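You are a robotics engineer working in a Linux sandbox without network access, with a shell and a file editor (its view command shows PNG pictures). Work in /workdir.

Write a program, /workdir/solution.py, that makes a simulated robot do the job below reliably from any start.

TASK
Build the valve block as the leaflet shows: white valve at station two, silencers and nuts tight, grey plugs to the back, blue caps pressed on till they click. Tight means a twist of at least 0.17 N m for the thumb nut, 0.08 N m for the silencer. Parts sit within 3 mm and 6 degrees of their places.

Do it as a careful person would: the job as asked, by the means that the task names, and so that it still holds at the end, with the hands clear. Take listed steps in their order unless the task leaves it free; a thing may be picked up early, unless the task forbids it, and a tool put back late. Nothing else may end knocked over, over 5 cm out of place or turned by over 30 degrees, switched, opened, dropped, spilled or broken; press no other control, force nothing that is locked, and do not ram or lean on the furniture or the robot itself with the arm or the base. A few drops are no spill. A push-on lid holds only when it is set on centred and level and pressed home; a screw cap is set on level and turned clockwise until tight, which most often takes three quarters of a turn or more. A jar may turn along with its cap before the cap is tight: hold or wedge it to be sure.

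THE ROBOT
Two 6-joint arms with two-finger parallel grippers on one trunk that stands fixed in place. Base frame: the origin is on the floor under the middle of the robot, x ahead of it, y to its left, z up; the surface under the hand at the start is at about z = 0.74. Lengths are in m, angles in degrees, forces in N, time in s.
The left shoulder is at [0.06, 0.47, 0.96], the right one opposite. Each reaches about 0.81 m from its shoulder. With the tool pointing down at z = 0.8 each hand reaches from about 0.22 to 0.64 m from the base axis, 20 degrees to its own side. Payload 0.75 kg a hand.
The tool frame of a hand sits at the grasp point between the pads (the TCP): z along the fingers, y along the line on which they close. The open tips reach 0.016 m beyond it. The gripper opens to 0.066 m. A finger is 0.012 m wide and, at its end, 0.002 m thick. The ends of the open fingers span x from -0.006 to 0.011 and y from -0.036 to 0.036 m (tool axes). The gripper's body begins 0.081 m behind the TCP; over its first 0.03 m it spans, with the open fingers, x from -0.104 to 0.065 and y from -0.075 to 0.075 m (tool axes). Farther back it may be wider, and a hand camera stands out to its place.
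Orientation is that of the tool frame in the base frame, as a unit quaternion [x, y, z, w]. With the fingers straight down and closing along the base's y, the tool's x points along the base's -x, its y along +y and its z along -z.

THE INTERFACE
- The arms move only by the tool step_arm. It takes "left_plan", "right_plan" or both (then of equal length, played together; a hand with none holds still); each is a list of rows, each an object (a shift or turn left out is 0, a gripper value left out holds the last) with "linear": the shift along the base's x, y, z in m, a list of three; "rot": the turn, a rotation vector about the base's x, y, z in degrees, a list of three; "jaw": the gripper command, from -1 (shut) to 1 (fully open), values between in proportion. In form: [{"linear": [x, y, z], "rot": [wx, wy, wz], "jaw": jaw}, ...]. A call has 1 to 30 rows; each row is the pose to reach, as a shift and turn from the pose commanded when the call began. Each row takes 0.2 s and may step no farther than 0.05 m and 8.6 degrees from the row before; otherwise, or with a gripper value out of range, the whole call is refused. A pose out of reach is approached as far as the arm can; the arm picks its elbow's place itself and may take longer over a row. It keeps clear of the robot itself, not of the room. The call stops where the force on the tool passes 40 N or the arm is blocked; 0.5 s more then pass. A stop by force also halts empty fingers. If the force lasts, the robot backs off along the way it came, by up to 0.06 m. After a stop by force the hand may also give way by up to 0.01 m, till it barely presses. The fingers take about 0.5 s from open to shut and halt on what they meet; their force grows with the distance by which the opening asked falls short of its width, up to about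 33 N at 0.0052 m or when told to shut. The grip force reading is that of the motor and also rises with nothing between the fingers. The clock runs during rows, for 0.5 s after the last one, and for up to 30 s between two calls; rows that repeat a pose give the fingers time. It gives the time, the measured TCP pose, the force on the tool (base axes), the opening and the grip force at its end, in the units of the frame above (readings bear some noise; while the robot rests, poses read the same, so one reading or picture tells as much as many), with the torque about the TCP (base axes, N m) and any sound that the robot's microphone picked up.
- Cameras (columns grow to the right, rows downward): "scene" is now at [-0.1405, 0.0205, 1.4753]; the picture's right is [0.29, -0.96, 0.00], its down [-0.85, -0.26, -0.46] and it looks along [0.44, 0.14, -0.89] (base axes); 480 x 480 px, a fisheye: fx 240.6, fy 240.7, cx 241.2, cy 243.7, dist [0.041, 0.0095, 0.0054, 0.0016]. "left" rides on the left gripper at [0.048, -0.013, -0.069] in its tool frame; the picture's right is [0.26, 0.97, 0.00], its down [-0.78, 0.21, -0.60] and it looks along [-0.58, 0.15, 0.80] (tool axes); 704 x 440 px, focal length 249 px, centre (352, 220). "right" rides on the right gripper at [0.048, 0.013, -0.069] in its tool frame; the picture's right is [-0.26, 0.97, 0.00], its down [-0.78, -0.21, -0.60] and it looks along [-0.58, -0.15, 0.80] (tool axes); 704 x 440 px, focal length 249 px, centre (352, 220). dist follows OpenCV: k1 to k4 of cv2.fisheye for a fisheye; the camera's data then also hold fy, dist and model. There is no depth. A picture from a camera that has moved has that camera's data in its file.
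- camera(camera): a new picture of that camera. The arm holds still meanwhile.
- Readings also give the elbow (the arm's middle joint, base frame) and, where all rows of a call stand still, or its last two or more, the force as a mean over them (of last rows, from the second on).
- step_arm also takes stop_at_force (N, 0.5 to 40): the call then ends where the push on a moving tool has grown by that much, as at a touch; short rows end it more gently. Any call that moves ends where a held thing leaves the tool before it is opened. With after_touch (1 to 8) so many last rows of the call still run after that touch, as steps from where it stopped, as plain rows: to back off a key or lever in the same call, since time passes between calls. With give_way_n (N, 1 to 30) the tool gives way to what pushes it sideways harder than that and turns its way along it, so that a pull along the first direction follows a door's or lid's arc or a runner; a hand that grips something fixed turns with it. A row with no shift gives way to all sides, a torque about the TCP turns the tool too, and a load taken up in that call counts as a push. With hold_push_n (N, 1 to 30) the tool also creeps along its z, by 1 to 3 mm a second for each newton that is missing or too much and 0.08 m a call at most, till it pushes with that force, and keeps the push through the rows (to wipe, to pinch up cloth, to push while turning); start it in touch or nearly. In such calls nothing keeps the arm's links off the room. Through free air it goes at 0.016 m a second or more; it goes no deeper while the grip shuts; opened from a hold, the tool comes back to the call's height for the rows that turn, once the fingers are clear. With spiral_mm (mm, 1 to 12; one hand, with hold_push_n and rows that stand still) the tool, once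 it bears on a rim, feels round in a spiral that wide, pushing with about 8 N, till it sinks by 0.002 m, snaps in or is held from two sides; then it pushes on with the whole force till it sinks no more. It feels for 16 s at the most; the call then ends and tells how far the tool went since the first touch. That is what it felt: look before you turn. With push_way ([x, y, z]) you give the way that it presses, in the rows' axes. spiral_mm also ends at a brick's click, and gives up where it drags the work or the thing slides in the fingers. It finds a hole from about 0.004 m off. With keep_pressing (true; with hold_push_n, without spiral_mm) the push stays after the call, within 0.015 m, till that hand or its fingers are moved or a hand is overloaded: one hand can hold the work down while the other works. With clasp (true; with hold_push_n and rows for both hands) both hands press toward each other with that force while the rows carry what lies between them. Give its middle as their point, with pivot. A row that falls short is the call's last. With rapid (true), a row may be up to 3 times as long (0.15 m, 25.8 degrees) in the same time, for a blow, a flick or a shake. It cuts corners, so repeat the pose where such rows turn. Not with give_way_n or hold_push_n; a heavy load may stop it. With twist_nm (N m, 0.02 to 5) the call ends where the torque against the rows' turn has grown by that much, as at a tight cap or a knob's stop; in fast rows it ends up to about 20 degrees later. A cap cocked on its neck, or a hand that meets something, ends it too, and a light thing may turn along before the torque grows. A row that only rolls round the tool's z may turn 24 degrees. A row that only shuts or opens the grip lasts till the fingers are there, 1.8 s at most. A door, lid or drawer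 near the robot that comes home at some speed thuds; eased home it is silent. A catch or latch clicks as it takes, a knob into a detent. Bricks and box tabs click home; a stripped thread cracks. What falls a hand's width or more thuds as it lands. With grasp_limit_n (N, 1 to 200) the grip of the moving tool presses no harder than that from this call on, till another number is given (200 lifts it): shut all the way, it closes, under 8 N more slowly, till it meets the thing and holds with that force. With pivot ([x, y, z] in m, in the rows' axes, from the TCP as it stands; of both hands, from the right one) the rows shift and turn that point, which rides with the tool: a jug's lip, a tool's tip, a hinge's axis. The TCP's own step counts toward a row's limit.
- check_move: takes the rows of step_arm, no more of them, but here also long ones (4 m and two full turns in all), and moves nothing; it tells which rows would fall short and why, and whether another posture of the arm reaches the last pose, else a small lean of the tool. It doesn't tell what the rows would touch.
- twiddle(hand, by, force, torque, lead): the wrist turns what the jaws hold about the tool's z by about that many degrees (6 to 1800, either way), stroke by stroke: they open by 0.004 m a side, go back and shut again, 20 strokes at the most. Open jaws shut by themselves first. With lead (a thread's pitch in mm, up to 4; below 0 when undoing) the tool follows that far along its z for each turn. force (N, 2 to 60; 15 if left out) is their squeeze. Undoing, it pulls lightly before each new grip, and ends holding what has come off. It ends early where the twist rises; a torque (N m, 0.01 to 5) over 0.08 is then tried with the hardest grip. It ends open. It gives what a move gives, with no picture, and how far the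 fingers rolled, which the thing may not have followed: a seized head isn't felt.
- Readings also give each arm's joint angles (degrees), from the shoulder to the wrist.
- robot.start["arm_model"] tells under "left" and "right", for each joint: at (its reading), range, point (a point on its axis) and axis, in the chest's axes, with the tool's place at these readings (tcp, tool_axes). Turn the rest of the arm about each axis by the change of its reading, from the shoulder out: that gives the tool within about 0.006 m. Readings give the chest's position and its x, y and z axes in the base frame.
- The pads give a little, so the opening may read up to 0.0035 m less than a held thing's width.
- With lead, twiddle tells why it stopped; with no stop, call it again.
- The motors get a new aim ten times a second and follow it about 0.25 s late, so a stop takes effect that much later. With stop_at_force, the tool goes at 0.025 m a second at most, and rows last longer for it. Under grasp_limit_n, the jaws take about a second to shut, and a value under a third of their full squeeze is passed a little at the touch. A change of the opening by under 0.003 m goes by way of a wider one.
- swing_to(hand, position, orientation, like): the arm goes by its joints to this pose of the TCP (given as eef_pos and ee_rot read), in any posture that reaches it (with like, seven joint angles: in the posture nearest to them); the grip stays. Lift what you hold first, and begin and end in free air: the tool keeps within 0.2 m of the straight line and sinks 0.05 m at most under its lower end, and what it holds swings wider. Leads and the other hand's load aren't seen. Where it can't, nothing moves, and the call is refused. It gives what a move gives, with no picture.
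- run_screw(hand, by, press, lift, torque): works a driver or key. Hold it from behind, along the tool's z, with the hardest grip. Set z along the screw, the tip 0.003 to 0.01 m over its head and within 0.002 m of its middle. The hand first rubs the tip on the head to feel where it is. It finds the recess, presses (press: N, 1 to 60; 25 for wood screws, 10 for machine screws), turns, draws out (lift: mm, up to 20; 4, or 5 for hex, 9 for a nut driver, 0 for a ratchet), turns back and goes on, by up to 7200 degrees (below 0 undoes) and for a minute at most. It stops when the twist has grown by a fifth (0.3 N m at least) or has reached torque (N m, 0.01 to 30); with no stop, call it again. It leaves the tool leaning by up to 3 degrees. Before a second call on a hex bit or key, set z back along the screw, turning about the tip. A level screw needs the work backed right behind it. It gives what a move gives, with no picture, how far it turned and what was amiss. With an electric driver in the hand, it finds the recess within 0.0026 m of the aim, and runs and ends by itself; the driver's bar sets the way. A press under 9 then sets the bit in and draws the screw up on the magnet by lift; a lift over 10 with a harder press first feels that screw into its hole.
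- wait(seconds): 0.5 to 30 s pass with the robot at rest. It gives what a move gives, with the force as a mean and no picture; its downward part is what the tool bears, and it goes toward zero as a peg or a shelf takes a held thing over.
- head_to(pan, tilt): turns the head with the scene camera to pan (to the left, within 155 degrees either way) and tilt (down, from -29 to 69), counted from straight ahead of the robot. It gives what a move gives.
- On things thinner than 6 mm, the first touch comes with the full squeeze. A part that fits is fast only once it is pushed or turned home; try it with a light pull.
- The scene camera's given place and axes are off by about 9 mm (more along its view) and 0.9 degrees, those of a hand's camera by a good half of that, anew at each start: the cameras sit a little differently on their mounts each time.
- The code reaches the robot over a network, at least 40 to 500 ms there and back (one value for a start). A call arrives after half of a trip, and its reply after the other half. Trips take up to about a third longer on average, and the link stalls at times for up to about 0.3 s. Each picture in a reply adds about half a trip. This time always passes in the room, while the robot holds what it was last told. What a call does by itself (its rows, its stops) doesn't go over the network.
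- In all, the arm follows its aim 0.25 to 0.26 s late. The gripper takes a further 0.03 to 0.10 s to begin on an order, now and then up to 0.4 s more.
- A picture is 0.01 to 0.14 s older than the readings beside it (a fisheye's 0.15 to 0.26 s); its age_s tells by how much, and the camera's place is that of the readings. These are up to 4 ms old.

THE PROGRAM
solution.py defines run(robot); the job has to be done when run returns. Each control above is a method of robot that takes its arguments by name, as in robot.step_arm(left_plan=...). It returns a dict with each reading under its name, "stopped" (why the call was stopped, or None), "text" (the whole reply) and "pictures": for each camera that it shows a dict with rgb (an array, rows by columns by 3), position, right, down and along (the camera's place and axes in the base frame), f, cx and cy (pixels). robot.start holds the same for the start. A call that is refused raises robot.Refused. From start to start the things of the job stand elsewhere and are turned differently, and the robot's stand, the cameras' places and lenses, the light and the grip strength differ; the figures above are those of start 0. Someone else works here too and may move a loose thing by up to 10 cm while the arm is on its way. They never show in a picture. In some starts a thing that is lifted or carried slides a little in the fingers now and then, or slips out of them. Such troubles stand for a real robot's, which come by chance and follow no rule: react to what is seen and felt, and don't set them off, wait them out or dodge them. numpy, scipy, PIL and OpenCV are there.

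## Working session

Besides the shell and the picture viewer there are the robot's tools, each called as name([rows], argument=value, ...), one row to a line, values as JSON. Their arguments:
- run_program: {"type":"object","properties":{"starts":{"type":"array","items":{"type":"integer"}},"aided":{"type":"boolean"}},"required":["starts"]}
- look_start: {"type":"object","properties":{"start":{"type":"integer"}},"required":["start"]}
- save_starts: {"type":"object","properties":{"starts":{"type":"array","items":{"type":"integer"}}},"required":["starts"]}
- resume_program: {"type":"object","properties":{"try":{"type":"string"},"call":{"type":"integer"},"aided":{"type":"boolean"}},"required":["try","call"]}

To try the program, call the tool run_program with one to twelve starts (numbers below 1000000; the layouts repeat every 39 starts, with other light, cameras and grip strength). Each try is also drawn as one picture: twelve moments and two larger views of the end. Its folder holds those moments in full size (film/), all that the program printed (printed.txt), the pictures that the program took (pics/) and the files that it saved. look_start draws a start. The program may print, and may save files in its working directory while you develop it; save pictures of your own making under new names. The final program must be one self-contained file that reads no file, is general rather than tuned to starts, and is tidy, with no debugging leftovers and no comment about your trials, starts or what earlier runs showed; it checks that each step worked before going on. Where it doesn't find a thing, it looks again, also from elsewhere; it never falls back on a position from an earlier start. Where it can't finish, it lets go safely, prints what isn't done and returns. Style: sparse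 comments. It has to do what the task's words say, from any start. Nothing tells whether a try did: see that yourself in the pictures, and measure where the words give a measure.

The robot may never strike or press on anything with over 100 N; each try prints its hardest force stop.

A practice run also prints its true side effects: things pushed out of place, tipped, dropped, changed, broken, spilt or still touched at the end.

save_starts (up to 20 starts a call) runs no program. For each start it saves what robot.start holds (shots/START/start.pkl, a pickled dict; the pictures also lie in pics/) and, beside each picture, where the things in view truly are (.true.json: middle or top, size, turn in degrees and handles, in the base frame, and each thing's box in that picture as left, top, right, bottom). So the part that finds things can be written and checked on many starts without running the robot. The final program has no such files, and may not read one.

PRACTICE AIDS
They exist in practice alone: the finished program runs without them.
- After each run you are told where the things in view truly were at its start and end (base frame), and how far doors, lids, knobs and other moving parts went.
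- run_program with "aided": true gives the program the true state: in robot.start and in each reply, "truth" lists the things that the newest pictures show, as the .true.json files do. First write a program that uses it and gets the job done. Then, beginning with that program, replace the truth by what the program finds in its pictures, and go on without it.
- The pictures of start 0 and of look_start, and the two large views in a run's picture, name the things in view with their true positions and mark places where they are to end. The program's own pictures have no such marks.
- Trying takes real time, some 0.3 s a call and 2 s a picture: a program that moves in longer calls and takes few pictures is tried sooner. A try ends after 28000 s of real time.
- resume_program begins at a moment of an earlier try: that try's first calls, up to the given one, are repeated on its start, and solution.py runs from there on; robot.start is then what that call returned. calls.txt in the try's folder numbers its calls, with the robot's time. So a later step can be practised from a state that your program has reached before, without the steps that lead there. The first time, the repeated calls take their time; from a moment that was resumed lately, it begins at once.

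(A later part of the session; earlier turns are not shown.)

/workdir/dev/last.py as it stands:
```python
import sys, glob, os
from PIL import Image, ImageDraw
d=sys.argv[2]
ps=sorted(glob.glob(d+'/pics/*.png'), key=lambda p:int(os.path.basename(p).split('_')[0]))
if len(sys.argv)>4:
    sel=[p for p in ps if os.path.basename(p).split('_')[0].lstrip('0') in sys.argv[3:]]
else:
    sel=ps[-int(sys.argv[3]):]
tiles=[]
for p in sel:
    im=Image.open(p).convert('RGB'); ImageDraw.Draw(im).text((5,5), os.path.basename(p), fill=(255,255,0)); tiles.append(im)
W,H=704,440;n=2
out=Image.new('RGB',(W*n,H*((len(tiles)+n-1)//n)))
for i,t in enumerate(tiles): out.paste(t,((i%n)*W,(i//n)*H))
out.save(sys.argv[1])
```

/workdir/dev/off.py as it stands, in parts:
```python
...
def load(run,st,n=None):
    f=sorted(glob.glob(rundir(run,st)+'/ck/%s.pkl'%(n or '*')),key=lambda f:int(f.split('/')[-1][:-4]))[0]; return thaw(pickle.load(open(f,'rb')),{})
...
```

```bash
cd /workdir; cat src/i_bench.py
```

```text
# ---------------------------------------------------------------- the bench

PARK = {"left": tr(300, 620, 1000) @ DOWN, "right": tr(300, -620, 1000) @ DOWN}
FIT_FLOOR = spread(0.25, 0.25, 0.25, 0.08, 0.08, 0.08)
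# Only a view of both its ends tells the bar's place along its length and its distance.
BAR_PLAY = spread(0.05, 1, 0.05, 1, 3, 1.5)
# Views on an arm's own side of the manifold: x, y from the manifold, distance, turn and lean.
MANIFOLD_VIEWS = [(0, 280, 0, 0), (90, 230, -60, 0), (100, 210, 70, 0), (30, 230, 0, 35)]
TABLE_VIEWS = [(x, y, 280, 0, 0) for x, y in ((300, 60), (300, 330), (470, 300), (610, 360), (660, 130))]


class Bench:
    """What is known of the things on the table, and how the arms move among them and look at them."""

    def __init__(self, robot):
        self.robot, self.belief = robot, Belief()
        self.arms = [Arm(robot, hand, self.belief) for hand in HANDS]
        self.manifold = Thing("manifold", np.eye(4))
        self.things, self.table_points, self.last_loss = [self.manifold], None, None

    def others(self, *without):
        return [t for t in self.things if t not in without]

    def loose(self, kind=None):
        return [t for t in self.things if t.seat is None and t.kind in PINCHES and kind in (None, t.kind)]

    def mounted(self):
        return [t for t in self.things if t.seat is not None]

    def place_assembly(self):
        self.manifold.T = self.belief.manifold()
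        for thing in self.mounted():
            thing.T = self.manifold.T @ thing.seat

    def assembly(self):
        shape = Shape().join(self.manifold.shape, np.eye(4))
        for thing in self.mounted():
            shape.join(thing.shape, thing.seat)
        return shape

    def route(self, arm, goal):
        """Joint angles that lead over everything on the table to the goal."""
        relief = Relief(self.others(arm.held))
        points = np.vstack(hand_points(round(arm.width)))
        if arm.held:
            points = np.vstack([points, apply(arm.grip, arm.held.shape.edges[:, :3])])
        line = np.linspace(arm.q, goal, 2 * rows_between(arm.hand, arm.q, goal, 30) + 1)
        tools = [arm.tool(q) for q in line]
        height = max(T[2, 3] - relief.over(apply(T, points), 4) for T in tools) + 25
        path = [arm.raised(q, height) for q in line[::2]]
        up = [arm.raised(arm.q, z) for z in np.arange(tools[0][2, 3] + 12, height - 8, 25)]
        down = [arm.raised(goal, z) for z in np.arange(tools[-1][2, 3], height - 8, 25)]
        return up + path[:len(up) > 0] + path + path[-1:] * (len(down) > 0) + down[::-1]

    def travel(self, arm, T):
        for other in self.arms:
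            if other is not arm:
                self.park(other)
        if arm.run_in(T, self.route(arm, arm.joints(T) - arm.sides_for(T))):
            raise Trouble("the arm was stopped on its way")

    def park(self, arm):
        if norm((arm.tool() - PARK[arm.hand])[:3, 3]) > 70 and arm.move(self.route(arm, arm.joints(PARK[arm.hand]))):
            raise Trouble("the arm was stopped on its way")

    def view(self, target, distance=260, turn=0, lean=0, arm=None):
        """Takes a picture of a point, with the nearer arm unless one is given."""
        arm = arm or min(self.arms, key=lambda a: norm(target - SHOULDER[a.hand]))
        T = viewpoint(arm, Relief(self.others(arm.held)), target, distance, turn, lean)
        if T is not None:
            self.travel(arm, T)
            if not arm.held and arm.width < OPEN - 3:
                arm.jaws(OPEN)
        return arm.look()

    def tour(self, views, arms=None):
        for arm in arms or self.arms:
            side = 1 if arm.hand == "left" else -1
            for x, y, distance, turn, lean in views:
                yield self.view(np.array([x, self.manifold.T[1, 3] + side * y, TABLE + 15]), distance, side * turn, lean, arm)

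    def see_manifold(self, picture, reach=4):
        """Finds the manifold in a picture and learns from it. Returns whether it was found."""
        belief, arm, q, assumed = self.belief, picture.arm, picture.q, picture.camera
        shape, others = self.assembly(), [t for t in self.things if t is arm.held and t.seat is None]
        load = gravity(arm.hand, q)

        def view(x):
            return assumed @ inv(belief.tool(arm.hand, q, load, x) @ arm.mount @ belief.lens(arm.hand, x)) @ belief.manifold(x)

        A, T = belief.slopes(view, arm.hand, belief.x), view(belief.x)
        cov = A @ belief.cov @ A.T + FIT_FLOOR
        fit = picture.fit(shape, T, cov, (4, 3, 2, 2), others)
        wide = cov + spread(reach, reach, 0, 0, 0, reach / 2)
        shift, turns = np.sqrt(max(wide[0, 0], wide[1, 1])), min(15, round(np.sqrt(wide[5, 5]) / 1.5))
        radii = (10, 8, 6, 4, 3, 2, 2, 2) if shift > 8 else (6, 4, 3, 2, 2, 2)
        starts = picture.search(shape, T, 2.7 * shift, 3, 3 * np.arange(-turns, turns + 1), others)
        moved = max((picture.fit(shape, T, wide, radii, others, start) for start in starts + [T]), key=lambda f: f.quality)
        if max(fit.quality, moved.quality) < (0.48 if shift > 8 else 0.33) or moved.seen < 30 + 3 * reach:
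            return False
        if moved.quality > fit.quality + 0.04:
            belief.doubt_manifold(reach, reach / 2)
            fit = moved
        belief.update(view, arm.hand, fit, FIT_FLOOR)
        self.place_assembly()
        picture.camera = arm.camera(q)
        return True

    def follow(self, picture):
        """Finds the manifold again after work that may have nudged it."""
        self.belief.doubt_manifold(0.7, 0.3)
        return self.see_manifold(picture)

    def find_manifold(self, arm=None):
        for turn in (0, 50, -50):
            picture = self.view(self.manifold.T[:3, 3], 280, turn, arm=arm)
            if self.see_manifold(picture) or self.see_manifold(picture, 40):
                return
        raise Trouble("the manifold wasn't found")

    def face_manifold(self, pictures):
        """Tells the manifold's front from its back by where the dark ports show."""
        ports, brighter = np.c_[PORTS, [DECK] * 2], 0
        for picture in pictures:
            here, there = (picture.pixels(apply(self.manifold.T @ rz(a), ports)) for a in (0, 180))
            both = picture.free(here) & picture.free(there[::-1])
            brighter += (sample(picture.image, here) - sample(picture.image, there[::-1]))[both].sum()
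        if brighter > 0:
            self.belief.put_manifold(self.manifold.T @ rz(180), 0, 0)
            self.place_assembly()

    def overview(self):
        """Parks both arms and finds the manifold and the leaflet with the scene camera."""
        lines = {arm: (arm.q, arm.joints(PARK[arm.hand])) for arm in self.arms}
        rows = max(rows_between(arm.hand, *line) for arm, line in lines.items()) + 1
        play({arm: list(np.linspace(*line, rows + 1)[1:]) for arm, line in lines.items()})
        for pan, tilt in ((0, 50), (20, 60), (-20, 40)):
            self.robot.head_to(pan=pan, tilt=tilt)
            (T, score), leaflet = find_in_scene(self.robot.camera(camera="scene")["pictures"]["scene"])
            if score > 0.7:
                self.belief.put_manifold(T, 14, 2)
                self.place_assembly()
                return Thing("leaflet", *leaflet)
        raise Trouble("the manifold wasn't found")

    def calibrate(self, pictures, earlier):
        """Learns an arm's errors from its pictures, in one order after another till they all agree."""
        belief, results = self.belief, []
        x, cov = belief.x, belief.cov
        for begin in range(len(pictures)):
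            belief.x, belief.cov, used = x.copy(), cov.copy(), list(earlier)
            for picture in pictures[begin:] + pictures[:begin]:
                used.append(picture.renewed())
                if self.see_manifold(picture):
                    self.face_manifold([p.renewed() for p in used])
            qualities = [p.renewed().fit(self.manifold.shape, belief.manifold(), FIT_FLOOR, (2, 2)).quality for p in pictures]
            results.append((np.mean(qualities), belief.x, belief.cov))
            if min(qualities) > 0.66:
                break
        quality, belief.x, belief.cov = max(results, key=lambda result: result[0])
        self.place_assembly()
        return quality

    def survey(self):
        leaflet = self.overview()
        self.things.append(leaflet)
        behind, pictures = inv(self.manifold.T) @ leaflet.T, []
        for arm in self.arms:
            views = list(self.tour([(self.manifold.T[0, 3], *view) for view in MANIFOLD_VIEWS], [arm]))
            self.calibrate(views, pictures)
            for picture in self.tour(TABLE_VIEWS, [arm]):
                self.see_manifold(picture)
                views.append(picture)
            pictures += views
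        pictures = [picture.renewed() for picture in pictures]
        leaflet.T = place_leaflet(pictures, self.manifold.T @ rz(180 * (yaw_of(self.manifold.T) > 0)) @ behind)
        for kind in KINDS:
            found = [thing for picture in pictures for thing in sightings(picture, kind, self.things)]
            self.gather(found, 0.4 if kind in PINCHES else 0.25)
        self.find_missing()
        hull = ConvexHull([t.middle()[:2] for t in self.things]).equations
        grid = lattice(range(270, 700, 10), range(-500, 501, 10), [TABLE])
        self.table_points = grid[(grid[:, :2] @ hull[:, :2].T + hull[:, 2] < 10).all(1)]

    def lacking(self, kind):
        return COUNTS[kind] - sum(t.kind == kind for t in self.things)

    def gather(self, found, least):
        """Takes the best sightings for the things that aren't known yet."""
        for thing in sorted(found, key=SCORE, reverse=True):
            apart = all(norm(thing.middle() - t.middle()) > 16 for t in self.things if t.kind in PINCHES)
            if self.lacking(thing.kind) and apart and thing.score > least:
                self.things.append(thing)

    def forget(self, thing):
        self.things.remove(thing)
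        self.last_loss = np.r_[thing.middle()[:2], TABLE]

    def missing(self):
        return [kind for kind in KINDS if kind in PINCHES and self.lacking(kind)]

    def hunt_at(self, point):
        if self.missing():
            pictures = [self.view(point, *how) for how in ((220, 80), (220, 0), (220, -80), (330, 0))]
            for picture in pictures:
                self.follow(picture)
            for kind in self.missing():
                seats = [self.manifold.T @ seat for other, seat in STEPS if other == kind]
                self.gather(list(Hunt(pictures, kind, self.things).sightings(point, seats)), 0.33)

    def find_missing(self):
        """Looks for lost parts where the last one went missing, then all over the table and the manifold."""
        loss, self.last_loss, found = self.last_loss, None, []
        if loss is not None:
            self.hunt_at(loss)
        for dx, dy, turn in ((70, -70, -30), (0, 130, 30), (100, 50, 0)):
            for arm, (x, y, *_) in itertools.product(self.arms, TABLE_VIEWS):
                for picture in self.tour([(x + dx, y + dy, 240, turn, 0)] if self.missing() else [], [arm]):
                    found += [thing for kind in self.missing() for thing in sightings(picture, kind, self.things)]
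                    self.gather(found, 0.4)
            faint = [t for t in sorted(found, key=SCORE) if self.lacking(t.kind) and t.score > 0.15][-1:]
            for point in [t.middle() for t in faint] + [apply(self.manifold.T, (-3 * turn, 0, DECK))]:
                self.hunt_at(point)
            found = []

    def hover(self, thing):
        """How far a thing is thought to be over the table or the holder that must be bearing it."""
        height = apply(thing.T, thing.shape.points)[:, 2].min() - TABLE
        holders = [apply(t.T, t.shape.points) for t in self.things if t.kind == "holder"]
        if thing.kind == "silencer" and tilt_of(thing.T) < 20 and any(gap(P, thing.middle()) < 0 for P in holders):
            return height - 7
        return height * (height < 6)

    def locate(self, picture, thing):
        """Finds a loose thing anew from close by. Returns whether it lies as it was thought to."""
        others, middle = self.others(thing), thing.middle()
        ray = (middle - picture.camera[:3, 3]) / (middle[2] - picture.camera[2, 3])
        yaws = (-6, -3, 0, 3, 6) if KINDS[thing.kind].period or tilt_of(thing.T) > 45 else [0]
        heights = np.array([-1, 0, 1]) * min(5, thing.shape.radius / 12) - self.hover(thing)
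        starts = [picture.search(thing.shape, pose(z * ray) @ thing.T, 12, 1.5, yaws, others, 1) for z in heights]
        best = best_match(picture, thing.kind, sum(starts, [thing.T]), spread(3, 3, 1.5, 1, 1, 5), others, (5, 4, 3, 2, 2, 2), 0.55)
        nearby = [t for t in sightings(picture, thing.kind, others) if norm(t.middle() - middle) < 40 and t.score > best.score + 0.06]
        best = max([best] + nearby, key=SCORE)
        if best.score < 0.28:
            self.forget(thing)
            raise Trouble(f"the {thing.kind} isn't where it was")
        change = inv(thing.T) @ best.T
        if not KINDS[thing.kind].period and tilt_of(change) < 45:
            change = change @ rz(-yaw_of(change))
        thing.T = thing.T @ change
        return abs(self.hover(thing)) < 5.5 and norm(thing.middle() - middle) < 16 and norm(turn_of(change)) < 12

    def see_held(self, picture):
        """Measures how the held part sits in the fingers."""
        arm = picture.arm
        thing, pads = arm.held, arm.tool() @ tr(*PAD)
        T = arm.tool() @ arm.grip
        cov = about(inv(T) @ pads, BAR_PLAY if thing.kind == "bar" else spread(2, 0.7, 2, 1.5, 4, 1.5))
        slides = [pads @ pose((x, 0, z), (0, a, 0)) @ inv(pads) @ T for x, z, a in lattice((0, -4, 4), (0, -4, 4), (0, -10, 10))]
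        fits = [picture.fit(thing.shape, T, cov, (6, 4, 3, 2, 2, 2), start=start) for start in slides]
        fit = max(fits, key=lambda f: f.quality + 0.08 * (f is fits[0]))
        if fit.quality < 0.3:
            raise Trouble(f"the {thing.kind} doesn't sit right in the fingers")
        thing.T = fit.T
        arm.grip = inv(arm.tool()) @ fit.T

    def off_seat(self, picture, thing):
        """A mounted part's pose as seen from its seat, or None if it doesn't show there."""
        others = self.others(thing)
        starts = [thing.T @ tr(z=z) @ rz(a) for z, a in ((0, 0), (4, 0), (8, 0), (0, 10), (0, -10))]
        fits = [picture.fit(thing.shape, T, spread(1, 1, 1.5, 1.5, 1.5, 4), (4, 3, 2, 2), others) for T in starts]
        fit = max(fits, key=lambda f: f.quality + 0.08 * (f is fits[0]))
        if fit.quality < 0.3:
            return None
        off = inv(thing.T) @ fit.T
        return off if KINDS[thing.kind].period else off @ rz(-yaw_of(off))
```

```bash
cd /workdir; cat src/g_arm.py
```

```text
# ---------------------------------------------------------------- calibration

def gravity(hand, q):
    """The arm's own weight as a torque on each joint (N m)."""
    T, points, axes = chain(hand, q)
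    centres = (points[1] + points[2]) / 2, (points[2] + points[3]) / 2, 0.55 * points[4] + 0.45 * T[:3, 3]
    levers = sum((c - points) * (np.arange(6) <= last)[:, None] for c, last in zip(centres, (1, 2, 4)))
    return 0.00785 * (levers[:, 0] * axes[:, 1] - levers[:, 1] * axes[:, 0])


class Belief:
    """A Kalman filter over both arms' errors and the manifold's place on the table."""
    # Joint offsets, sag, shift and tilt of the stand, shift and turn of the camera.
    ARM = [0.9, 0.5, 0.4, 2, 3.5, 2.5] + [0.05, 0.1, 0.15, 0.15] + [6, 6, 6, 0.3, 0.3] + [0.25] * 3 + [0.12] * 3

    def __init__(self):
        self.x, self.cov = np.zeros(45), spread(*self.ARM, *self.ARM, 0, 0, 0)

    def errors(self, hand, x=None):
        return (self.x if x is None else x)[21 * HANDS.index(hand):][:21]

    def tool(self, hand, q, load, x=None):
        e = self.errors(hand, x)
        return pose(e[10:13], (*e[13:15], 0)) @ forward(hand, q + e[:6] + np.r_[0, e[6:10], 0] * load)

    def lens(self, hand, x=None):
        e = self.errors(hand, x)
        return pose(e[15:18], e[18:])

    def rough_joints(self, hand, T):
        e = self.errors(hand)
        return backward(hand, inv(pose(e[10:13], (*e[13:15], 0))) @ T) - e[:6]

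    def joints(self, hand, T):
        q = self.rough_joints(hand, T)
        return q - np.r_[0, self.errors(hand)[6:10], 0] * gravity(hand, q)

    def manifold(self, x=None):
        x = self.x if x is None else x
        return pose((x[42], x[43], TABLE), (0, 0, x[44]))

    def put_manifold(self, T, shift, turn):
        self.x[42:] = T[0, 3], T[1, 3], yaw_of(T)
        self.doubt_manifold(shift, turn)

    def doubt_manifold(self, shift, turn):
        self.cov[42:, 42:] += spread(shift, shift, turn)

    def slopes(self, view, hand, x):
        here, A = inv(view(x)), np.zeros((6, 45))
        for k in np.r_[21 * HANDS.index(hand) + np.arange(21), 42:45]:
            A[:, k] = twist_of(here @ view(x + 0.01 * np.eye(45)[k])) / 0.01
        return A

    def update(self, view, hand, fit, floor):
        """view(x) is the manifold's pose in a picture for the state x; fit is where it was found."""
        x, prior = self.x, view(self.x)
        A = self.slopes(view, hand, x)
        noise = np.linalg.inv(fit.information + 1e-6 * np.eye(6))
        pull = noise @ np.linalg.solve(A @ self.cov @ A.T + floor, twist_of(inv(prior) @ fit.T))
        for _ in range(4):
            gain = self.cov @ A.T @ np.linalg.inv(A @ self.cov @ A.T + floor + noise)
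            x, last = self.x + gain @ (twist_of(inv(view(x)) @ fit.T) + pull + A @ (x - self.x)), x
            if abs(x - last).max() < 0.3:
                break
            A = self.slopes(view, hand, x)
        keep = np.eye(45) - gain @ A
        self.x, self.cov = x, keep @ self.cov @ keep.T + gain @ (floor + noise) @ gain.T


# ---------------------------------------------------------------- arms

JOINT_SIGNS = {"left": np.array([-1, 1, 1, -1, 1, -1]), "right": np.ones(6)}
SAG = np.array([0, 0.195, 0.09, 0.6, 0.6, 0])
FRICTION = np.array([0.13, 0.75, 0.45, 0.15, 0.28, 0.25])
# Each joint comes to a low pose from the same side, so that its friction always acts alike.
RUN_IN = np.array([0.6, 2.0, 1.4, -1.2, -3.0, 1.5])
OPEN = 66.0
PAD = np.array([3.1, 0, 14.0])


def rows_between(hand, a, b, shift=45.0):
    """How many rows it takes to go straight from one set of joint angles to another."""
    n = 1
    while True:
        Ts = [forward(hand, q) for q in np.linspace(a, b, n + 1)]
        worst = max(max(norm(t[:3]) / shift, norm(t[3:]) / 8.2) for t in (twist_of(inv(s) @ T) for s, T in zip(Ts, Ts[1:])))
        if worst <= 1:
            return n
        n = int(np.ceil(n * worst))


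def play(plans, **options):
    """Runs rows of joint aims, a list for each arm. Returns why they were stopped, or None."""
    for begin in range(0, len(next(iter(plans.values()))), 30):
        parts = {arm: aims[begin:begin + 30] for arm, aims in plans.items()}
        reply = next(iter(plans)).robot.step_arm(**{arm.hand + "_plan": arm.rows(aims) for arm, aims in parts.items()}, **options)
        for arm, aims in parts.items():
            arm.note(reply)
            arm.aim = arm.resting_aim() if reply["stopped"] else arm.aims_for([arm.q])[0] if arm.fell_short else aims[-1]
        if reply["stopped"]:
            return reply["stopped"]
    return None


class Arm:
    def __init__(self, robot, hand, belief):
        self.robot, self.hand, self.belief = robot, hand, belief
        self.snapped = False
        self.note(robot.start)
        self.aim, self.way, self.sides = self.q, np.zeros(6), RUN_IN
        self.held, self.grip, self.source = None, None, None
        data = robot.start["pictures"][hand]
        side = 1 if hand == "left" else -1
        self.given_mount = camera_pose({"position": (0.048, -0.0128 * side, -0.0694), "right": (0.2567 * side, 0.9665, 0),
                                        "down": (-0.7747, 0.2058 * side, -0.5978), "along": (-0.5778, 0.1535 * side, 0.8016)})
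        self.mount = find_mount(data["rgb"], self.given_mount, self.width)

    def fused(self, q, T, turn_weight):
        weights = np.r_[1, 1, 1, [turn_weight] * 3]
        here = forward(self.hand, q)
        J = weights[:, None] * self.slopes(q)
        miss = weights * np.r_[(T - here)[:3, 3], turn_of(T @ inv(here))]
        return q + np.linalg.solve(J.T @ J + 4 * np.eye(6), J.T @ miss)

    def note(self, reply):
        read = {key[len(self.hand) + 1:]: np.array(value) for key, value in reply.items() if key.startswith(self.hand)}
        q = read["joint angles"][[0, 1, 3, 4, 5, 6]] * JOINT_SIGNS[self.hand]
        self.q = self.fused(q, pose(1000 * read["eef_pos"]), 0)
        self.width = 1000 * float(read["gripper_width"])
        self.snapped = "pop" not in reply["text"] and (self.snapped or "snap" in reply["text"])
        self.fell_short = f"{self.hand} hand out of reach" in reply["text"]
        self.force, self.torque = read["contact_force"], read["ft_torque"]

    def slopes(self, q, point=(0, 0, 0)):
        """Shift (mm) and turn (degrees) of a point of the tool for a degree of each joint."""
        T, points, axes = chain(self.hand, q)
        return np.c_[np.radians(np.cross(axes, apply(T, point) - points)), axes].T

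    def tool(self, q=None):
        q = self.q if q is None else q
        return self.belief.tool(self.hand, q, gravity(self.hand, q))

    def joints(self, T):
        return self.belief.joints(self.hand, T)

    def strain(self, T):
        return strain(self.belief.rough_joints(self.hand, T))

    def rows(self, aims):
        start = forward(self.hand, self.aim)
        return [{"linear": ((T - start)[:3, 3] / 1000).tolist(), "rot": turn_of(T @ inv(start)).tolist()}
                for T in (forward(self.hand, q) for q in aims)]

    def resting_aim(self):
        return self.q - SAG * gravity(self.hand, self.q)

    def command(self, aims):
        rows = [self.aim]
        for aim in aims:
            rows += list(np.linspace(rows[-1], aim, rows_between(self.hand, rows[-1], aim) + 1)[1:])
        return play({self: rows[1:]})

    def aims_for(self, path):
        """What to command so that the joints follow the path despite their sag and friction."""
        aims, last = [], self.q
        for q in path:
            load = gravity(self.hand, q)
            self.way, last = np.clip(self.way + (q - last) / 0.15, -1, 1), q
            aims.append(q - SAG * load + self.way * (FRICTION + [0, 0.058 * load[1], 0, 0, 0, 0]))
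        return aims

    def move(self, path):
        return self.command(self.aims_for(path))

    def steer(self, q, sides, wanted, point=PAD):
        """A small step in which no joint but the last turns back against its friction, and how badly it misses."""
        weights = np.array([1, 1, 0.5, 0.5, 0.5, 1])
        A = np.vstack([weights[:, None] * self.slopes(q, point) * np.sign(sides), 0.1 * np.eye(6)])
        found = lsq_linear(A, np.r_[weights * wanted, np.zeros(6)], ([0, 0, 0, 0, 0, -np.inf], np.inf), method="bvls")
        return np.sign(sides) * found.x, found.cost

    def sides_for(self, T):
        """A run-in from which the tool can go on downward and to any side."""
        q, slants = self.joints(T), lattice((-0.35, 0.35), (-0.35, 0.35), [-1], [0], [0], [0])
        choices = RUN_IN * lattice((1, -1), [1], [1], (1, -1), (1, -1), [1])
        return min(choices, key=lambda sides: max(0.03, *(self.steer(q, sides, slant)[1] for slant in slants)))

    def run_in(self, T, path=()):
        """Goes along the path and on to T, and reckons the command, which drifts, from where it ends."""
        self.sides = self.sides_for(T)
        stopped = self.move([*path, *(self.joints(T) - k * self.sides for k in (1, 1, 0.5, 0.15, 0, 0))])
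        if not stopped:
            self.aim = self.aims_for([self.q])[0]
        return stopped

    def ease(self, push=0.0):
        """Aims the arm so that it stays where it is and bears down with so many newtons."""
        self.way = np.zeros(6)
        torques = -push * np.degrees(self.slopes(self.q, PAD)[2]) / 1000
        return self.command([self.resting_aim() + SAG * torques] * 2)

    def unload(self):
        """Takes the push off the shoulder alone, whose friction keeps the hand from rising."""
        self.command([np.r_[self.resting_aim()[:2], self.aim[2:]]] * 2)

    def raised(self, q, height):
        """The joint angles with the tool at least that high, drawn in where the reach ends."""
        T = self.tool(q)
        if T[2, 3] >= height:
            return q
        T[2, 3] = height
        inward = pose(unit((SHOULDER[self.hand] - apply(T, (0, 0, -HAND))) * [1, 1, 0]))
        while (up := self.joints(T))[2] < min(JOINT_LOW[2], q[2] - 2):
            T = inward @ T
        return np.r_[up[:5], q[5] + wrap(up[5] - q[5])]

    def lift(self, by):
        heights = self.tool()[2, 3] + np.r_[np.arange(4, by, 12), by, by]
        return self.move([self.raised(self.q, z) for z in heights])

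    def roll(self, to, step=23.0, **options):
        angles = np.linspace(self.aim[5], to, 2 + int(abs(to - self.aim[5]) / step))[1:]
        return play({self: [np.r_[self.aim[:5], a] for a in angles]}, **options)

    def jaws(self, width):
        row = {"jaw": float(np.clip(2 * width / OPEN - 1, -1, 1))}
        reply = self.robot.step_arm(**{self.hand + "_plan": [row]})
        self.note(reply)
        if reply["stopped"]:
            self.aim = self.resting_aim()

    def miss(self, T, point):
        here = self.tool()
        return np.r_[apply(T, point) - apply(here, point), turn_of(T @ inv(here))]

    def edge_to(self, T, point):
        miss = self.miss(T, point)
        step, _ = self.steer(self.q, self.sides, miss - np.clip(0.5 * miss, -0.5, 0.5), point)
        return self.command([self.aim + step] * 2)

    def home_in(self, T, point, tolerance, drop=14):
        """Comes down till a point of the tool is just over its place in T, anew if it strays."""
        miss = self.miss(T, point)
        for attempt in range(5):
            if attempt or norm(miss[:2]) > 3 or norm(miss[3:]) > 1.5 or abs(drop + 1 + miss[2]) > 7:
                rise = [self.raised(self.q, z) for z in np.arange(self.tool()[2, 3] + 6, T[2, 3] + drop, 8)]
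                if self.run_in(tr(z=drop) @ T, rise):
                    raise Trouble("the hand met something")
            for _ in range(12):
                miss, borne = self.miss(T, point), self.force[2] > 14
                if -miss[2] < 4 + 5 * (self.fell_short or borne) and norm(miss[:2]) < tolerance * (1 + attempt / 3):
                    return
                if -miss[2] < 1 + 8 * self.fell_short or borne:
                    break
                if self.edge_to(tr(z=max(2, -0.6 * miss[2] - 1)) @ T, point):
                    raise Trouble("the hand met something")

    def sink(self, T, point, beyond=2, guided=0):
        """Goes down toward T in short steps till something bears the tool; more firmly where it is guided."""
        lag, height = 0, -self.miss(T, point)[2]
        while lag < (12 if 3 < height < guided else 4) and height > -beyond:
            step, before = np.clip(height + 1, 3, 6), height
            if height < guided:
                T = pose(self.miss(T, point)[:3] * [-0.5, -0.5, 0]) @ T
            self.edge_to(tr(z=height - step - 0.5) @ T, point)
            height = -self.miss(T, point)[2]
            lag = max(0, lag + step - (before - height) - 0.5)

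    def look(self):
        data = self.robot.camera(camera=self.hand)["pictures"][self.hand]
        self.q = self.fused(self.q, camera_pose(data) @ inv(self.given_mount), 3)
        picture = Picture(data["rgb"], self.camera(), self, self.q)
        picture.cover(fingers(round(self.width)), self.tool())
        return picture

    def camera(self, q=None):
        return self.tool(q) @ self.mount @ self.belief.lens(self.hand)
```

```bash
cd /workdir; cmp solution.py final_v1.py && echo same; cat runs/051_start200/pics/999_left.json; python - <<'E'
import glob,os,json
d='runs/051_start200'
ps=sorted(glob.glob(d+'/pics/*.json'), key=lambda p:int(os.path.basename(p).split('_')[0]) if os.path.basename(p)[0].isdigit() else 0)
for p in ps:
    n=os.path.basename(p)
    if n[0].isdigit() and 880<int(n.split('_')[0])<1150:
        j=json.load(open(p)); print(n[:-5], [round(v,3) for v in j.get('position',[])], end=' | ')
E
```

```text
same
{"position": [0.3499, 0.0593, 0.9661], "right": [0.6234, 0.7793, -0.0636], "down": [0.5152, -0.3482, 0.7831], "along": [0.5882, -0.521, -0.6186], "f": 249.0, "cx": 352.0, "cy": 220.0, "age_s": 0.026}887_right [0.497, -0.119, 0.907] | 898_right [0.499, -0.117, 0.916] | 910_right [0.496, -0.118, 0.906] | 922_right [0.455, -0.173, 0.907] | 936_right [0.445, -0.174, 0.952] | 940_left [0.398, 0.154, 0.905] | 948_left [0.388, 0.141, 0.842] | 953_left [0.488, 0.028, 0.961] | 969_left [0.49, 0.03, 0.908] | 974_left [0.49, 0.029, 0.97] | 977_left [0.549, 0.289, 0.903] | 983_left [0.555, 0.308, 0.843] | 987_left [0.478, -0.014, 0.964] | 989_left [0.351, 0.058, 0.965] | 992_left [0.489, 0.298, 0.864] | 999_left [0.35, 0.059, 0.966] | 1001_left [0.315, 0.129, 0.861] | 1007_left [0.352, 0.06, 0.967] | 1009_left [0.292, 0.149, 0.862] | 1016_left [0.349,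 0.057, 0.966] | 1018_left [0.485, 0.265, 0.866] | 1026_left [0.351, 0.057, 0.966] | 1028_left [0.324, 0.172, 0.863] | 1035_left [0.35, 0.059, 0.965] | 1038_left [0.327, 0.194, 0.863] | 1044_left [0.349, 0.059, 0.965] | 1046_left [0.533, 0.28, 0.87] | 1059_right [0.378, -0.085, 1.0] | 1063_left [0.552, 0.292, 0.902] | 1069_left [0.534, 0.282, 0.845] | 1074_left [0.475, -0.01, 0.962] | 1090_left [0.479, -0.011, 0.915] | 1095_left [0.484, -0.012, 0.981] | 1098_left [0.379, 0.248, 0.899] | 1104_left [0.377, 0.248, 0.834] | 1108_left [0.254, 0.031, 0.853] | 1122_right [0.258, -0.028, 0.9] | 1127_right [0.255, -0.033, 0.844] | 1131_right [0.501, -0.062, 0.959] | 1141_right [0.499, -0.061, 0.912] | 1147_right [0.498, -0.06, 0.97] | 
```

```bash
cd /workdir; python dev/last.py /tmp/l200.png runs/051_start200 977 983 987 992 1046 1063
```

```text
(no output)
```

View /tmp/l200.png

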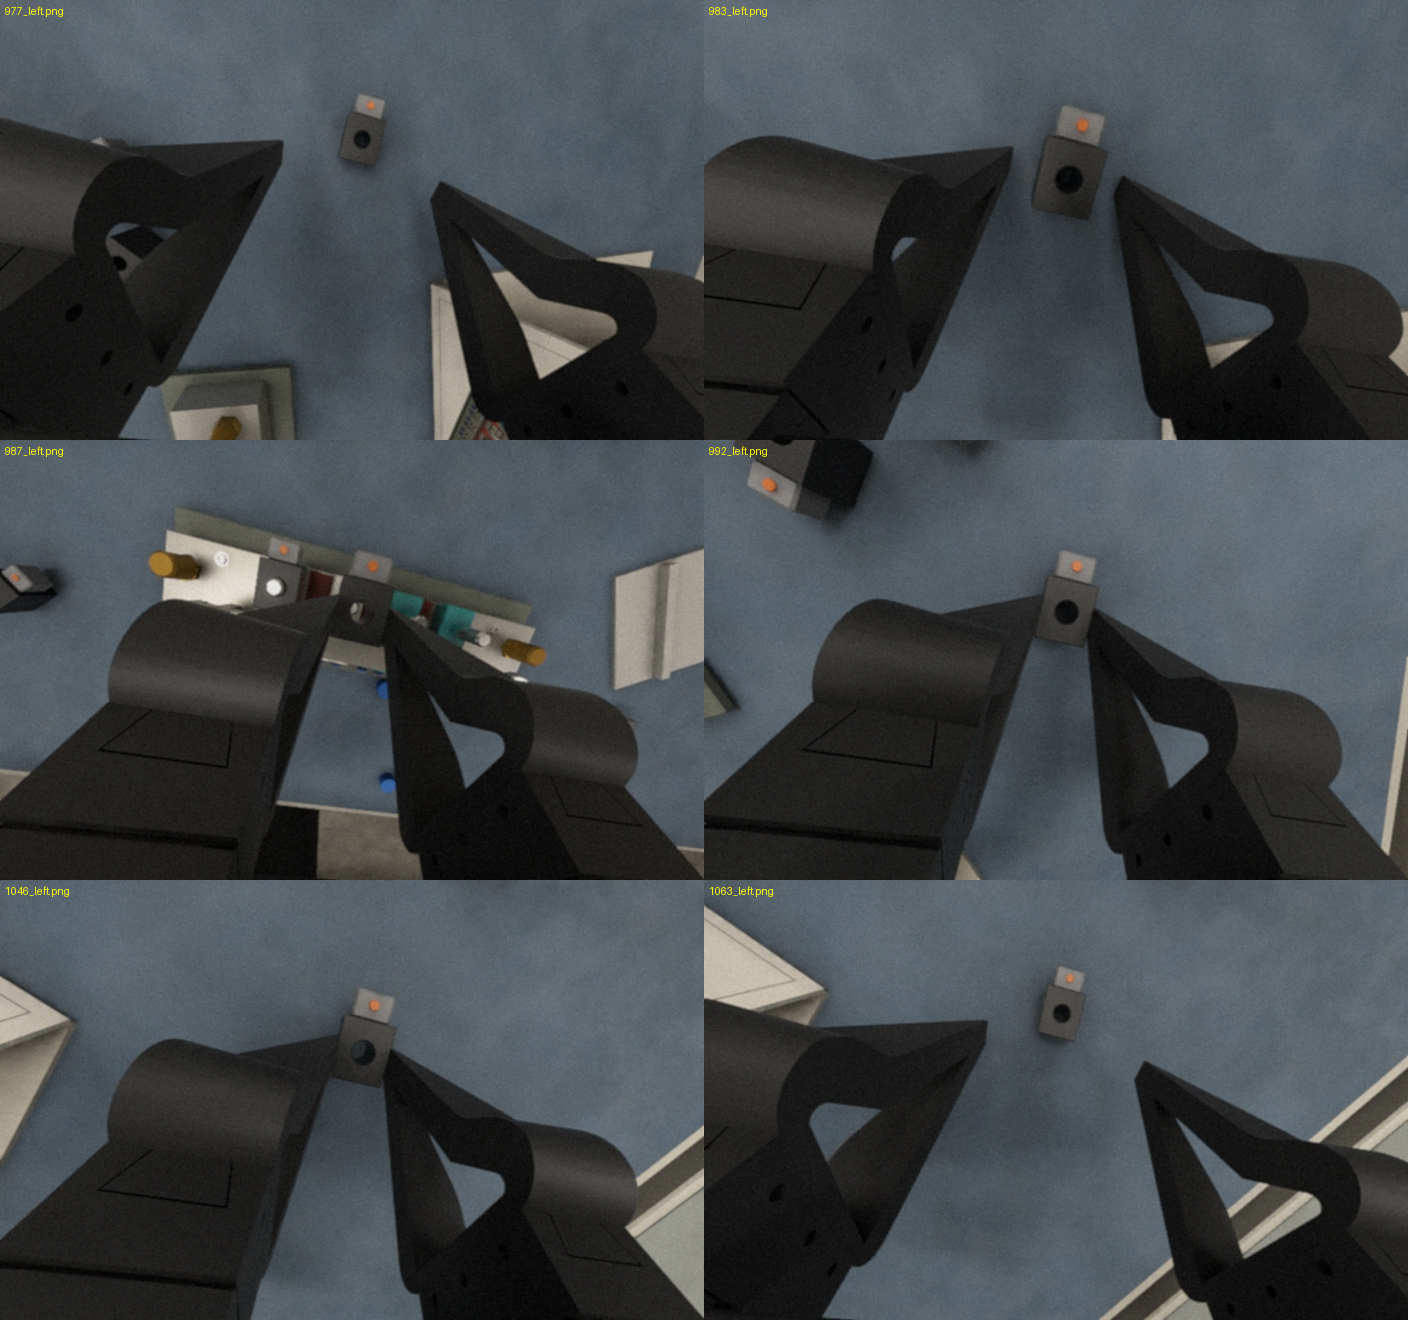

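```bash
cd /workdir; python - <<'E'
import glob,os,json
import numpy as np
for s in (200,207,220,223):
    d=f'runs/051_start{s}'
    ps=sorted([p for p in glob.glob(d+'/pics/*.json') if os.path.basename(p)[0].isdigit() and 'scene' not in p], key=lambda p:int(os.path.basename(p).split('_')[0]))
    print('==',s)
    names=[os.path.basename(p)[:-5] for p in ps]
    for i,p in enumerate(ps):
        j=json.load(open(p)); pos=np.array(j['position']); al=np.array(j['along'])
        if i>20 and (pos[2]>0.985 or (pos[2]>0.93 and abs(pos[0]-0.48)>0.1)):
            print(names[i-1],'->',names[i], pos.round(2), end=' | ')
    print()
E
```

```text
== 200
412_left -> 419_right [ 0.37 -0.1   0.99] | 431_left -> 433_left [0.41 0.23 1.04] | 987_left -> 989_left [0.35 0.06 0.96] | 992_left -> 999_left [0.35 0.06 0.97] | 1001_left -> 1007_left [0.35 0.06 0.97] | 1009_left -> 1016_left [0.35 0.06 0.97] | 1018_left -> 1026_left [0.35 0.06 0.97] | 1028_left -> 1035_left [0.35 0.06 0.96] | 1038_left -> 1044_left [0.35 0.06 0.96] | 1046_left -> 1059_right [ 0.38 -0.09  1.  ] | 1322_right -> 1324_right [ 0.36 -0.01  0.97] | 
== 207
062_left -> 064_left [0.31 0.35 0.98] | 072_left -> 077_right [ 0.35 -0.05  0.98] | 097_left -> 099_left [ 0.34 -0.02  0.94] | 099_left -> 102_left [0.33 0.08 0.94] | 104_left -> 106_left [0.3  0.1  1.04] | 166_right -> 181_right [ 0.37 -0.07  0.96] | 184_right -> 198_right [ 0.36 -0.06  0.98] | 204_left -> 217_left [0.34 0.08 1.  ] | 223_right -> 236_right [ 0.33 -0.04  0.99] | 463_left -> 468_left [0.36 0.08 0.93] | 490_left -> 495_left [0.36 0.04 0.94] | 701_left -> 716_left [0.37 0.17 0.95] | 854_left -> 859_left [0.37 0.08 0.95] | 872_left -> 877_left [0.37 0.08 0.96] | 910_left -> 912_left [0.37 0.08 0.97] | 991_left -> 993_left [0.32 0.09 1.  ] | 995_left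 -> 1007_left [0.32 0.09 1.  ] | 1043_left -> 1045_left [0.35 0.03 0.96] | 1054_left -> 1058_left [0.38 0.12 0.94] | 1067_left -> 1073_left [0.38 0.12 0.97] | 1082_left -> 1087_left [0.38 0.08 0.94] | 1093_left -> 1099_left [0.38 0.08 0.98] | 1120_left -> 1126_left [0.37 0.06 0.96] | 1152_left -> 1158_left [0.37 0.02 0.96] | 1158_left -> 1161_left [0.34 0.1  0.98] | 1161_left -> 1163_left [ 0.31 -0.03  0.96] | 1165_left -> 1167_left [0.33 0.1  0.97] | 
== 220
166_right -> 184_right [ 0.37 -0.04  0.98] | 190_left -> 203_left [0.36 0.12 1.01] | 208_right -> 222_right [ 0.32 -0.05  0.98] | 305_left -> 308_left [0.35 0.12 1.01] | 311_left -> 326_left [0.34 0.12 1.01] | 1100_left -> 1104_left [0.37 0.11 0.96] | 1344_left -> 1346_left [0.34 0.15 0.98] | 1346_left -> 1348_left [0.32 0.   0.98] | 1348_left -> 1350_left [0.47 0.17 0.99] | 1350_left -> 1352_left [0.32 0.14 0.97] | 
== 223
140_right -> 153_right [ 0.34 -0.07  0.98] | 159_left -> 173_left [0.33 0.08 0.99] | 413_right -> 422_left [0.33 0.08 1.  ] | 431_right -> 433_right [ 0.44 -0.24  1.05] | 494_left -> 501_left [0.33 0.08 0.99] | 501_left -> 503_left [0.6  0.36 0.95] | 507_left -> 509_left [0.49 0.41 1.05] | 530_left -> 535_left [0.37 0.08 0.94] | 843_left -> 860_left [0.38 0.17 0.95] | 959_right -> 984_right [ 0.38 -0.1   0.96] | 993_left -> 997_left [0.37 0.08 0.95] | 1011_left -> 1016_left [0.37 0.07 0.95] | 1174_left -> 1178_left [0.38 0.05 0.93] | 1184_left -> 1191_left [0.38 0.05 0.97] | 1215_left -> 1221_left [0.37 0.01 0.96] | 1221_left -> 1223_left [0.34 0.09 0.98] | 1223_left -> 1225_left [ 0.32 -0.03  0.97] | 1231_right -> 1245_left [0.33 0.09 0.97] | 
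```

```bash
cd /workdir; cat src/e_vision.py; ls dev; cat dev/mk.sh; cat dev/ex1.py | head -120
```

```text
# ---------------------------------------------------------------- hand cameras

FOCAL, CENTRE, FRAME = 249.0, np.array([351.5, 219.5]), np.array([704, 440])
EDGE_NOISE = 1.8
Fit = collections.namedtuple("Fit", "T quality seen information")


def camera_pose(data):
    u, _, v = np.linalg.svd(np.array([data["right"], data["down"], data["along"]]).T)
    T = pose(np.array(data["position"]) * 1000)
    T[:3, :3] = u @ v
    return T


def project(P):
    return FOCAL * P[..., :2] / np.maximum(P[..., 2:], 1) + CENTRE


def sample(image, uv):
    flat = np.clip(uv, -9e3, 9e3).reshape(len(uv), -1, 2).astype(np.float32)
    return cv2.remap(image, flat, None, cv2.INTER_LINEAR, borderMode=cv2.BORDER_REPLICATE).reshape(*uv.shape[:-1], -1)


def tones(rgb, on_table):
    """Each pixel's blueness, greenness and brightness on a log scale, counted from the mat's."""
    r, g, b = np.log(cv2.GaussianBlur(rgb.astype(np.float32), (0, 0), 0.8) + 6).transpose(2, 0, 1)
    image = np.dstack([b - r, g - (r + b) / 2, (r + g + b) / 3])
    seen = sample(image, on_table)
    seen = seen[(seen[:, 0] > 0.05) & (seen[:, 0] < 0.8) & (abs(seen[:, 1]) < 0.15) & (seen[:, 2] > 4)]
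    if len(seen) < 20:
        return image - np.float32([0.38, 0, 4.7])
    return image - np.median(seen[seen[:, 0] > np.percentile(seen[:, 0], 85) - 0.12], axis=0)


@functools.lru_cache(None)
def fingers(width):
    s = Shape()
    for side in (-1, 1):
        def inner(x, z):
            return np.array([x, side * (width / 2 + 0.102 * (16 - z)), z])

        def outer(x, z):
            return np.array([x, side * (width / 2 + 2.42 + 0.433 * (16 - z)), z])

        face = np.array([0.0, -side, 0.0])
        s.line(inner(6.7, 16), inner(-1, 16), face, -UP, 0, 2)
        s.line(inner(-2.67, 14), inner(-22.32, -40), face, -UP).line(outer(8.09, 14), outer(15.03, -20), face, -UP)
        s.line(inner(-0.3, -7.17), inner(-17.25, -53.68), face, face, 0, 0.5)
        s.line(inner(2.53, -5.9), inner(9.67, -41.69), face, face, 0, 0.5)
        s.solid([f(x, z) for f in (inner, outer) for x, z in ((7.7, 16), (-2, 16), (19, -39), (-22, -39))])
        knuckle = ((19, -38), (24, -43), (26, -50), (24, -57), (-22, -39), (-30, -60), (21, -81), (-30, -81))
        s.solid([[x, side * (width / 2 + y), z] for y in (5.6, 28) for x, z in knuckle])
    return s


class Picture:
    """A hand camera's picture, with the camera's pose and a mask over the fingers."""

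    def __init__(self, rgb, camera, arm=None, q=None):
        self.rgb, self.camera, self.arm, self.q = rgb, camera, arm, q
        self.mask = np.full(rgb.shape[:2], 255, np.uint8)
        self.mask[4:-4, 4:-4] = 0

    def renewed(self):
        """Takes the camera's pose from what is now known of the arm."""
        self.camera = self.arm.camera(self.q)
        return self

    def pixels(self, points):
        return project(apply(inv(self.camera), points))

    def silhouette(self, shape, T, grow=0):
        mask = np.zeros_like(self.mask)
        for corners in shape.corners:
            P = apply(inv(self.camera) @ T, corners)
            if P[:, 2].max() > 5:
                cv2.fillConvexPoly(mask, cv2.convexHull(project(P).round().astype(np.int32)), 255)
        return cv2.dilate(mask, np.ones((2 * grow + 1,) * 2, np.uint8))

    def cover(self, shape, T):
        self.mask |= self.silhouette(shape, T, 3)

    def free(self, uv):
        return sample(self.mask, uv)[..., 0] == 0

    def colours(self):
        """For each colour, how well each pixel matches it, in per cent."""
        uv = lattice(range(8, FRAME[0], 16), range(8, FRAME[1], 16))
        channels = cv2.split(tones(self.rgb, uv[self.free(uv)]))
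        offs = ([np.maximum(low - c, c - high) / soft for c, low, high, soft in zip(channels, ends[::2], ends[1::2], (0.06, 0.04, 0.2))]
                for ends in COLOURS.values())
        return [np.uint8(100 * np.clip(1 - np.max(off, axis=0), 0, 1)) for off in offs]

    @property
    @functools.lru_cache(4)
    def image(self):
        return cv2.GaussianBlur(np.sqrt(self.rgb.astype(np.float32) + 8) * 16, (0, 0), 0.7)

    @property
    @functools.lru_cache(4)
    def grain(self):
        """The strength of the edge at each pixel, times the cosine and sine of twice its direction."""
        soft = cv2.GaussianBlur(self.image, (0, 0), 1.5)
        x, y = cv2.Sobel(soft, -1, 1, 0), cv2.Sobel(soft, -1, 0, 1)
        c, s = (x * x - y * y).sum(2), (2 * x * y).sum(2)
        size = np.hypot(c, s) + 1
        return np.dstack([c, s]) * (np.minimum(np.sqrt(size) / 55, 1) / size)[..., None]

    def showing(self, colour):
        return np.uint8(255 * (self.colours[list(COLOURS).index(colour)] > 90)) & ~self.mask

    def unhidden(self, rows, T, others):
        eye = self.camera[:3, 3]
        for other in others:
            points = apply(T, rows[:, :3])
            if (norm(np.cross(unit(points - eye), other.middle() - eye), axis=1) < other.shape.radius).any():
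                rows = rows[~other.shape.hides(apply(inv(other.T), eye), apply(inv(other.T), points))]
        return rows

    def outline(self, shape, T, others=(), most=9999):
        return self.unhidden(shape.outline(apply(inv(T), self.camera[:3, 3]), most), T, others)

    def likeness(self, shape, T, others=(), shifts=np.zeros(3), most=200):
        """How much of the shape has its own colours; what is out of sight counts against it."""
        whole = shape.face(apply(inv(T), self.camera[:3, 3]), most)
        skin, match, area = self.unhidden(whole, T, others), 0, 1e-6
        for colour in np.unique(skin[:, 7]).astype(int):
            rows = skin[skin[:, 7] == colour]
            uv = project(apply(inv(self.camera) @ T, rows[:, :3]) + (shifts @ self.camera[:3, :3])[..., None, :])
            free = self.free(uv)
            match, area = match + sample(self.colours[colour], uv)[..., 0] * free @ rows[:, 6], area + free @ rows[:, 6]
        return match / 50 / (area + whole[:, 6].sum())

    def rays(self, T, edges):
        """Edge points in the camera's frame, their pixels, and their directions along and across."""
        T = inv(self.camera) @ T
        P = apply(T, edges[:, :3])
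        uv = project(P)
        along = unit(project(P + 0.1 * edges[:, 3:6] @ T[:3, :3].T) - uv)
        return P, uv, along, along[:, ::-1] * [-1, 1]

    def nearest_edges(self, uv, along, across, polarity, radius):
        """The offset and the contrast of the best edge across each point."""
        s = np.arange(-radius - 2, radius + 2.01, 0.5)
        strip = s[:, None, None] * across[:, None, None] + np.array([[-1.0], [0], [1]]) * along[:, None, None]
        profile = sample(self.image, uv[:, None, None] + strip).mean(2)
        step = profile[:, 2:] - profile[:, :-2]
        size = np.where(step.sum(2) * polarity[:, None] < 0, 0, norm(step, axis=2) / 1.73)
        peak = (size[:, 1:-1] >= size[:, :-2]) & (size[:, 1:-1] > size[:, 2:])
        k = (peak * np.sqrt(size[:, 1:-1]) * np.exp(-0.5 * (s[2:-2] / (0.8 * radius)) ** 2)).argmax(1)
        i = np.arange(len(k))
        a, b, c = size[i, k], size[i, k + 1], size[i, k + 2]
        return s[k + 2] + 0.25 * (a - c) / np.minimum(a - 2 * b + c, -1e-6) * peak[i, k], b * peak[i, k]

    def fit(self, shape, T, cov, radii=(6, 4, 3, 2, 2), others=(), start=None):
        """Moves the shape till its edges lie on those of the picture; T and cov are the prior."""
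        prior, stiffness = T, np.linalg.inv(cov)
        T = T if start is None else start
        for n, radius in enumerate(radii):
            if n % 2 == 0:
                edges = self.outline(shape, T, others)
                edges = edges[self.free(self.rays(T, edges)[1])] if len(edges) else edges
            if len(edges) < 10:
                return Fit(prior, 0.0, 0.0, np.zeros((6, 6)))
            P, uv, along, across = self.rays(T, edges)
            offset, contrast = self.nearest_edges(uv, along, across, edges[:, 12], radius)
            weight = np.clip((contrast - 1.5) / 5, 0, 1) * edges[:, 13]
            g = (np.c_[across * FOCAL, -((uv - CENTRE) * across).sum(1)] / P[:, 2:]) @ (inv(self.camera) @ T)[:3, :3]
            J = np.c_[g, np.radians(np.cross(edges[:, :3], g))]
            x, pull = np.zeros(6), stiffness @ twist_of(inv(prior) @ T)
            for scale in (0.6, 0.6, 0.3, 0.3, 0.3):
                w = weight / (1 + ((offset - J @ x) / (radius * scale)) ** 2) ** 2 / EDGE_NOISE ** 2
                x = np.linalg.solve(J.T * w @ J + stiffness, J.T @ (w * offset) - pull)
            T = T @ pose(x[:3], x[3:])
        seen = edges[:, 13].sum()
        return Fit(T, (weight * (abs(offset - J @ x) < 0.8)).sum() / (seen + 3), seen, J.T * w @ J)

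    def search(self, shape, T, span, step, yaws, others=(), keep=4):
        """The poses on a level grid round T that match the picture's edges and colours best."""
        line = step * np.arange(-round(span / step), round(span / step) + 1)
        grid, found = lattice(line, line, [0]), []
        for yaw in yaws:
            turned = yawed(apply(T, shape.middle), yaw) @ T
            edges = self.outline(shape, turned, others, 50 + 1.5 * shape.radius)
            if len(edges):
                P, _, _, across = self.rays(turned, edges)
                uv = project(P + (grid @ self.camera[:3, :3])[:, None])
                (x, y), grain, free = across.T, sample(self.grain, uv), self.free(uv)
                support = np.maximum(grain[..., 0] * (x * x - y * y) + grain[..., 1] * 2 * x * y, 0)
                score = support * free @ edges[:, 13] / (free @ edges[:, 13] + 0.1 * edges[:, 13].sum())
                score *= 0.05 + self.likeness(shape, turned, others, grid, 40) ** 2
                found.append((score.max(), pose(grid[score.argmax()]) @ turned))
        return [T for _, T in sorted(found, key=lambda f: -f[0])[:keep]]


def find_mount(rgb, given, width):
    """The camera's true pose on the tool, from where the open fingers show."""
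    picture, shape = Picture(rgb, given), fingers(round(width))
    P, _, _, across = picture.rays(np.eye(4), shape.edges[shape.edges[:, 13] >= 1])
    line = np.arange(-12, 12.1, 1.5)
    grid = np.array(list(itertools.product(line, line, np.arange(-20, 20.1, 2))), np.float32)
    uv = project(P + grid[:, None])
    grey = cv2.GaussianBlur(np.minimum(picture.image.mean(2), 170), (0, 0), 2)
    score = np.minimum(abs(sample(grey, uv + 3 * across) - sample(grey, uv - 3 * across)), 25).mean((1, 2))
    start = pose(given[:3, :3] @ grid[score.argmax()])
    return tr(x=0.27) @ inv(picture.fit(shape, start, spread(5, 5, 5, 0.5, 0.5, 0.5)).T) @ given
arm0.py
c_kin_old.py
cal1.pkl
cal1.py
cal2.py
cal3.py
cal4.py
cal5.py
calls.py
cals.pkl
chk.py
col.py
data.py
det.py
det2.py
dims.py
e.py
ed.py
ends.py
ex1.py
ex2.py
ex3.py
ex4.py
ex5.py
ex6.py
ex7.py
ex_common.py
fing.py
fit0.py
fr.py
fr2.py
g.sh
harness.py
hunt.py
jac.py
kin0.py
last.py
lay.py
leaflets.pkl
lib.py
lint.py
ls.py
man.py
mk.sh
mont.py
mv.py
nut.py
o.sh
off.py
ov.py
ovl.py
parts0.py
plansim.py
r.sh
reach.py
rec.py
sc.py
show.py
slips.py
st.py
t1.py
t2.py
t3.py
t4.py
t5.py
top.py
tw.py
zoom.py
#!/bin/bash
# mk.sh experiment.py [run call]
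cd /workdir; cat src/[a-z]_*.py dev/harness.py dev/$1 > solution.py
if [ -n "$2" ]; then echo "RESUME=('$2',$3)" >> solution.py; else echo "RESUME=None" >> solution.py; fi
python -c "import ast;ast.parse(open('solution.py').read())"
def main(job):
    if not RESUME: job.survey(); job.site = job.best_site()
    try:
        while job.steps_left(): job.fill_seat()
        checkpoint('end')
        log('DOUBTFUL', [t.kind for t in job.doubtful(job.mounted())])
    except Trouble: pass
    job.finish()
```

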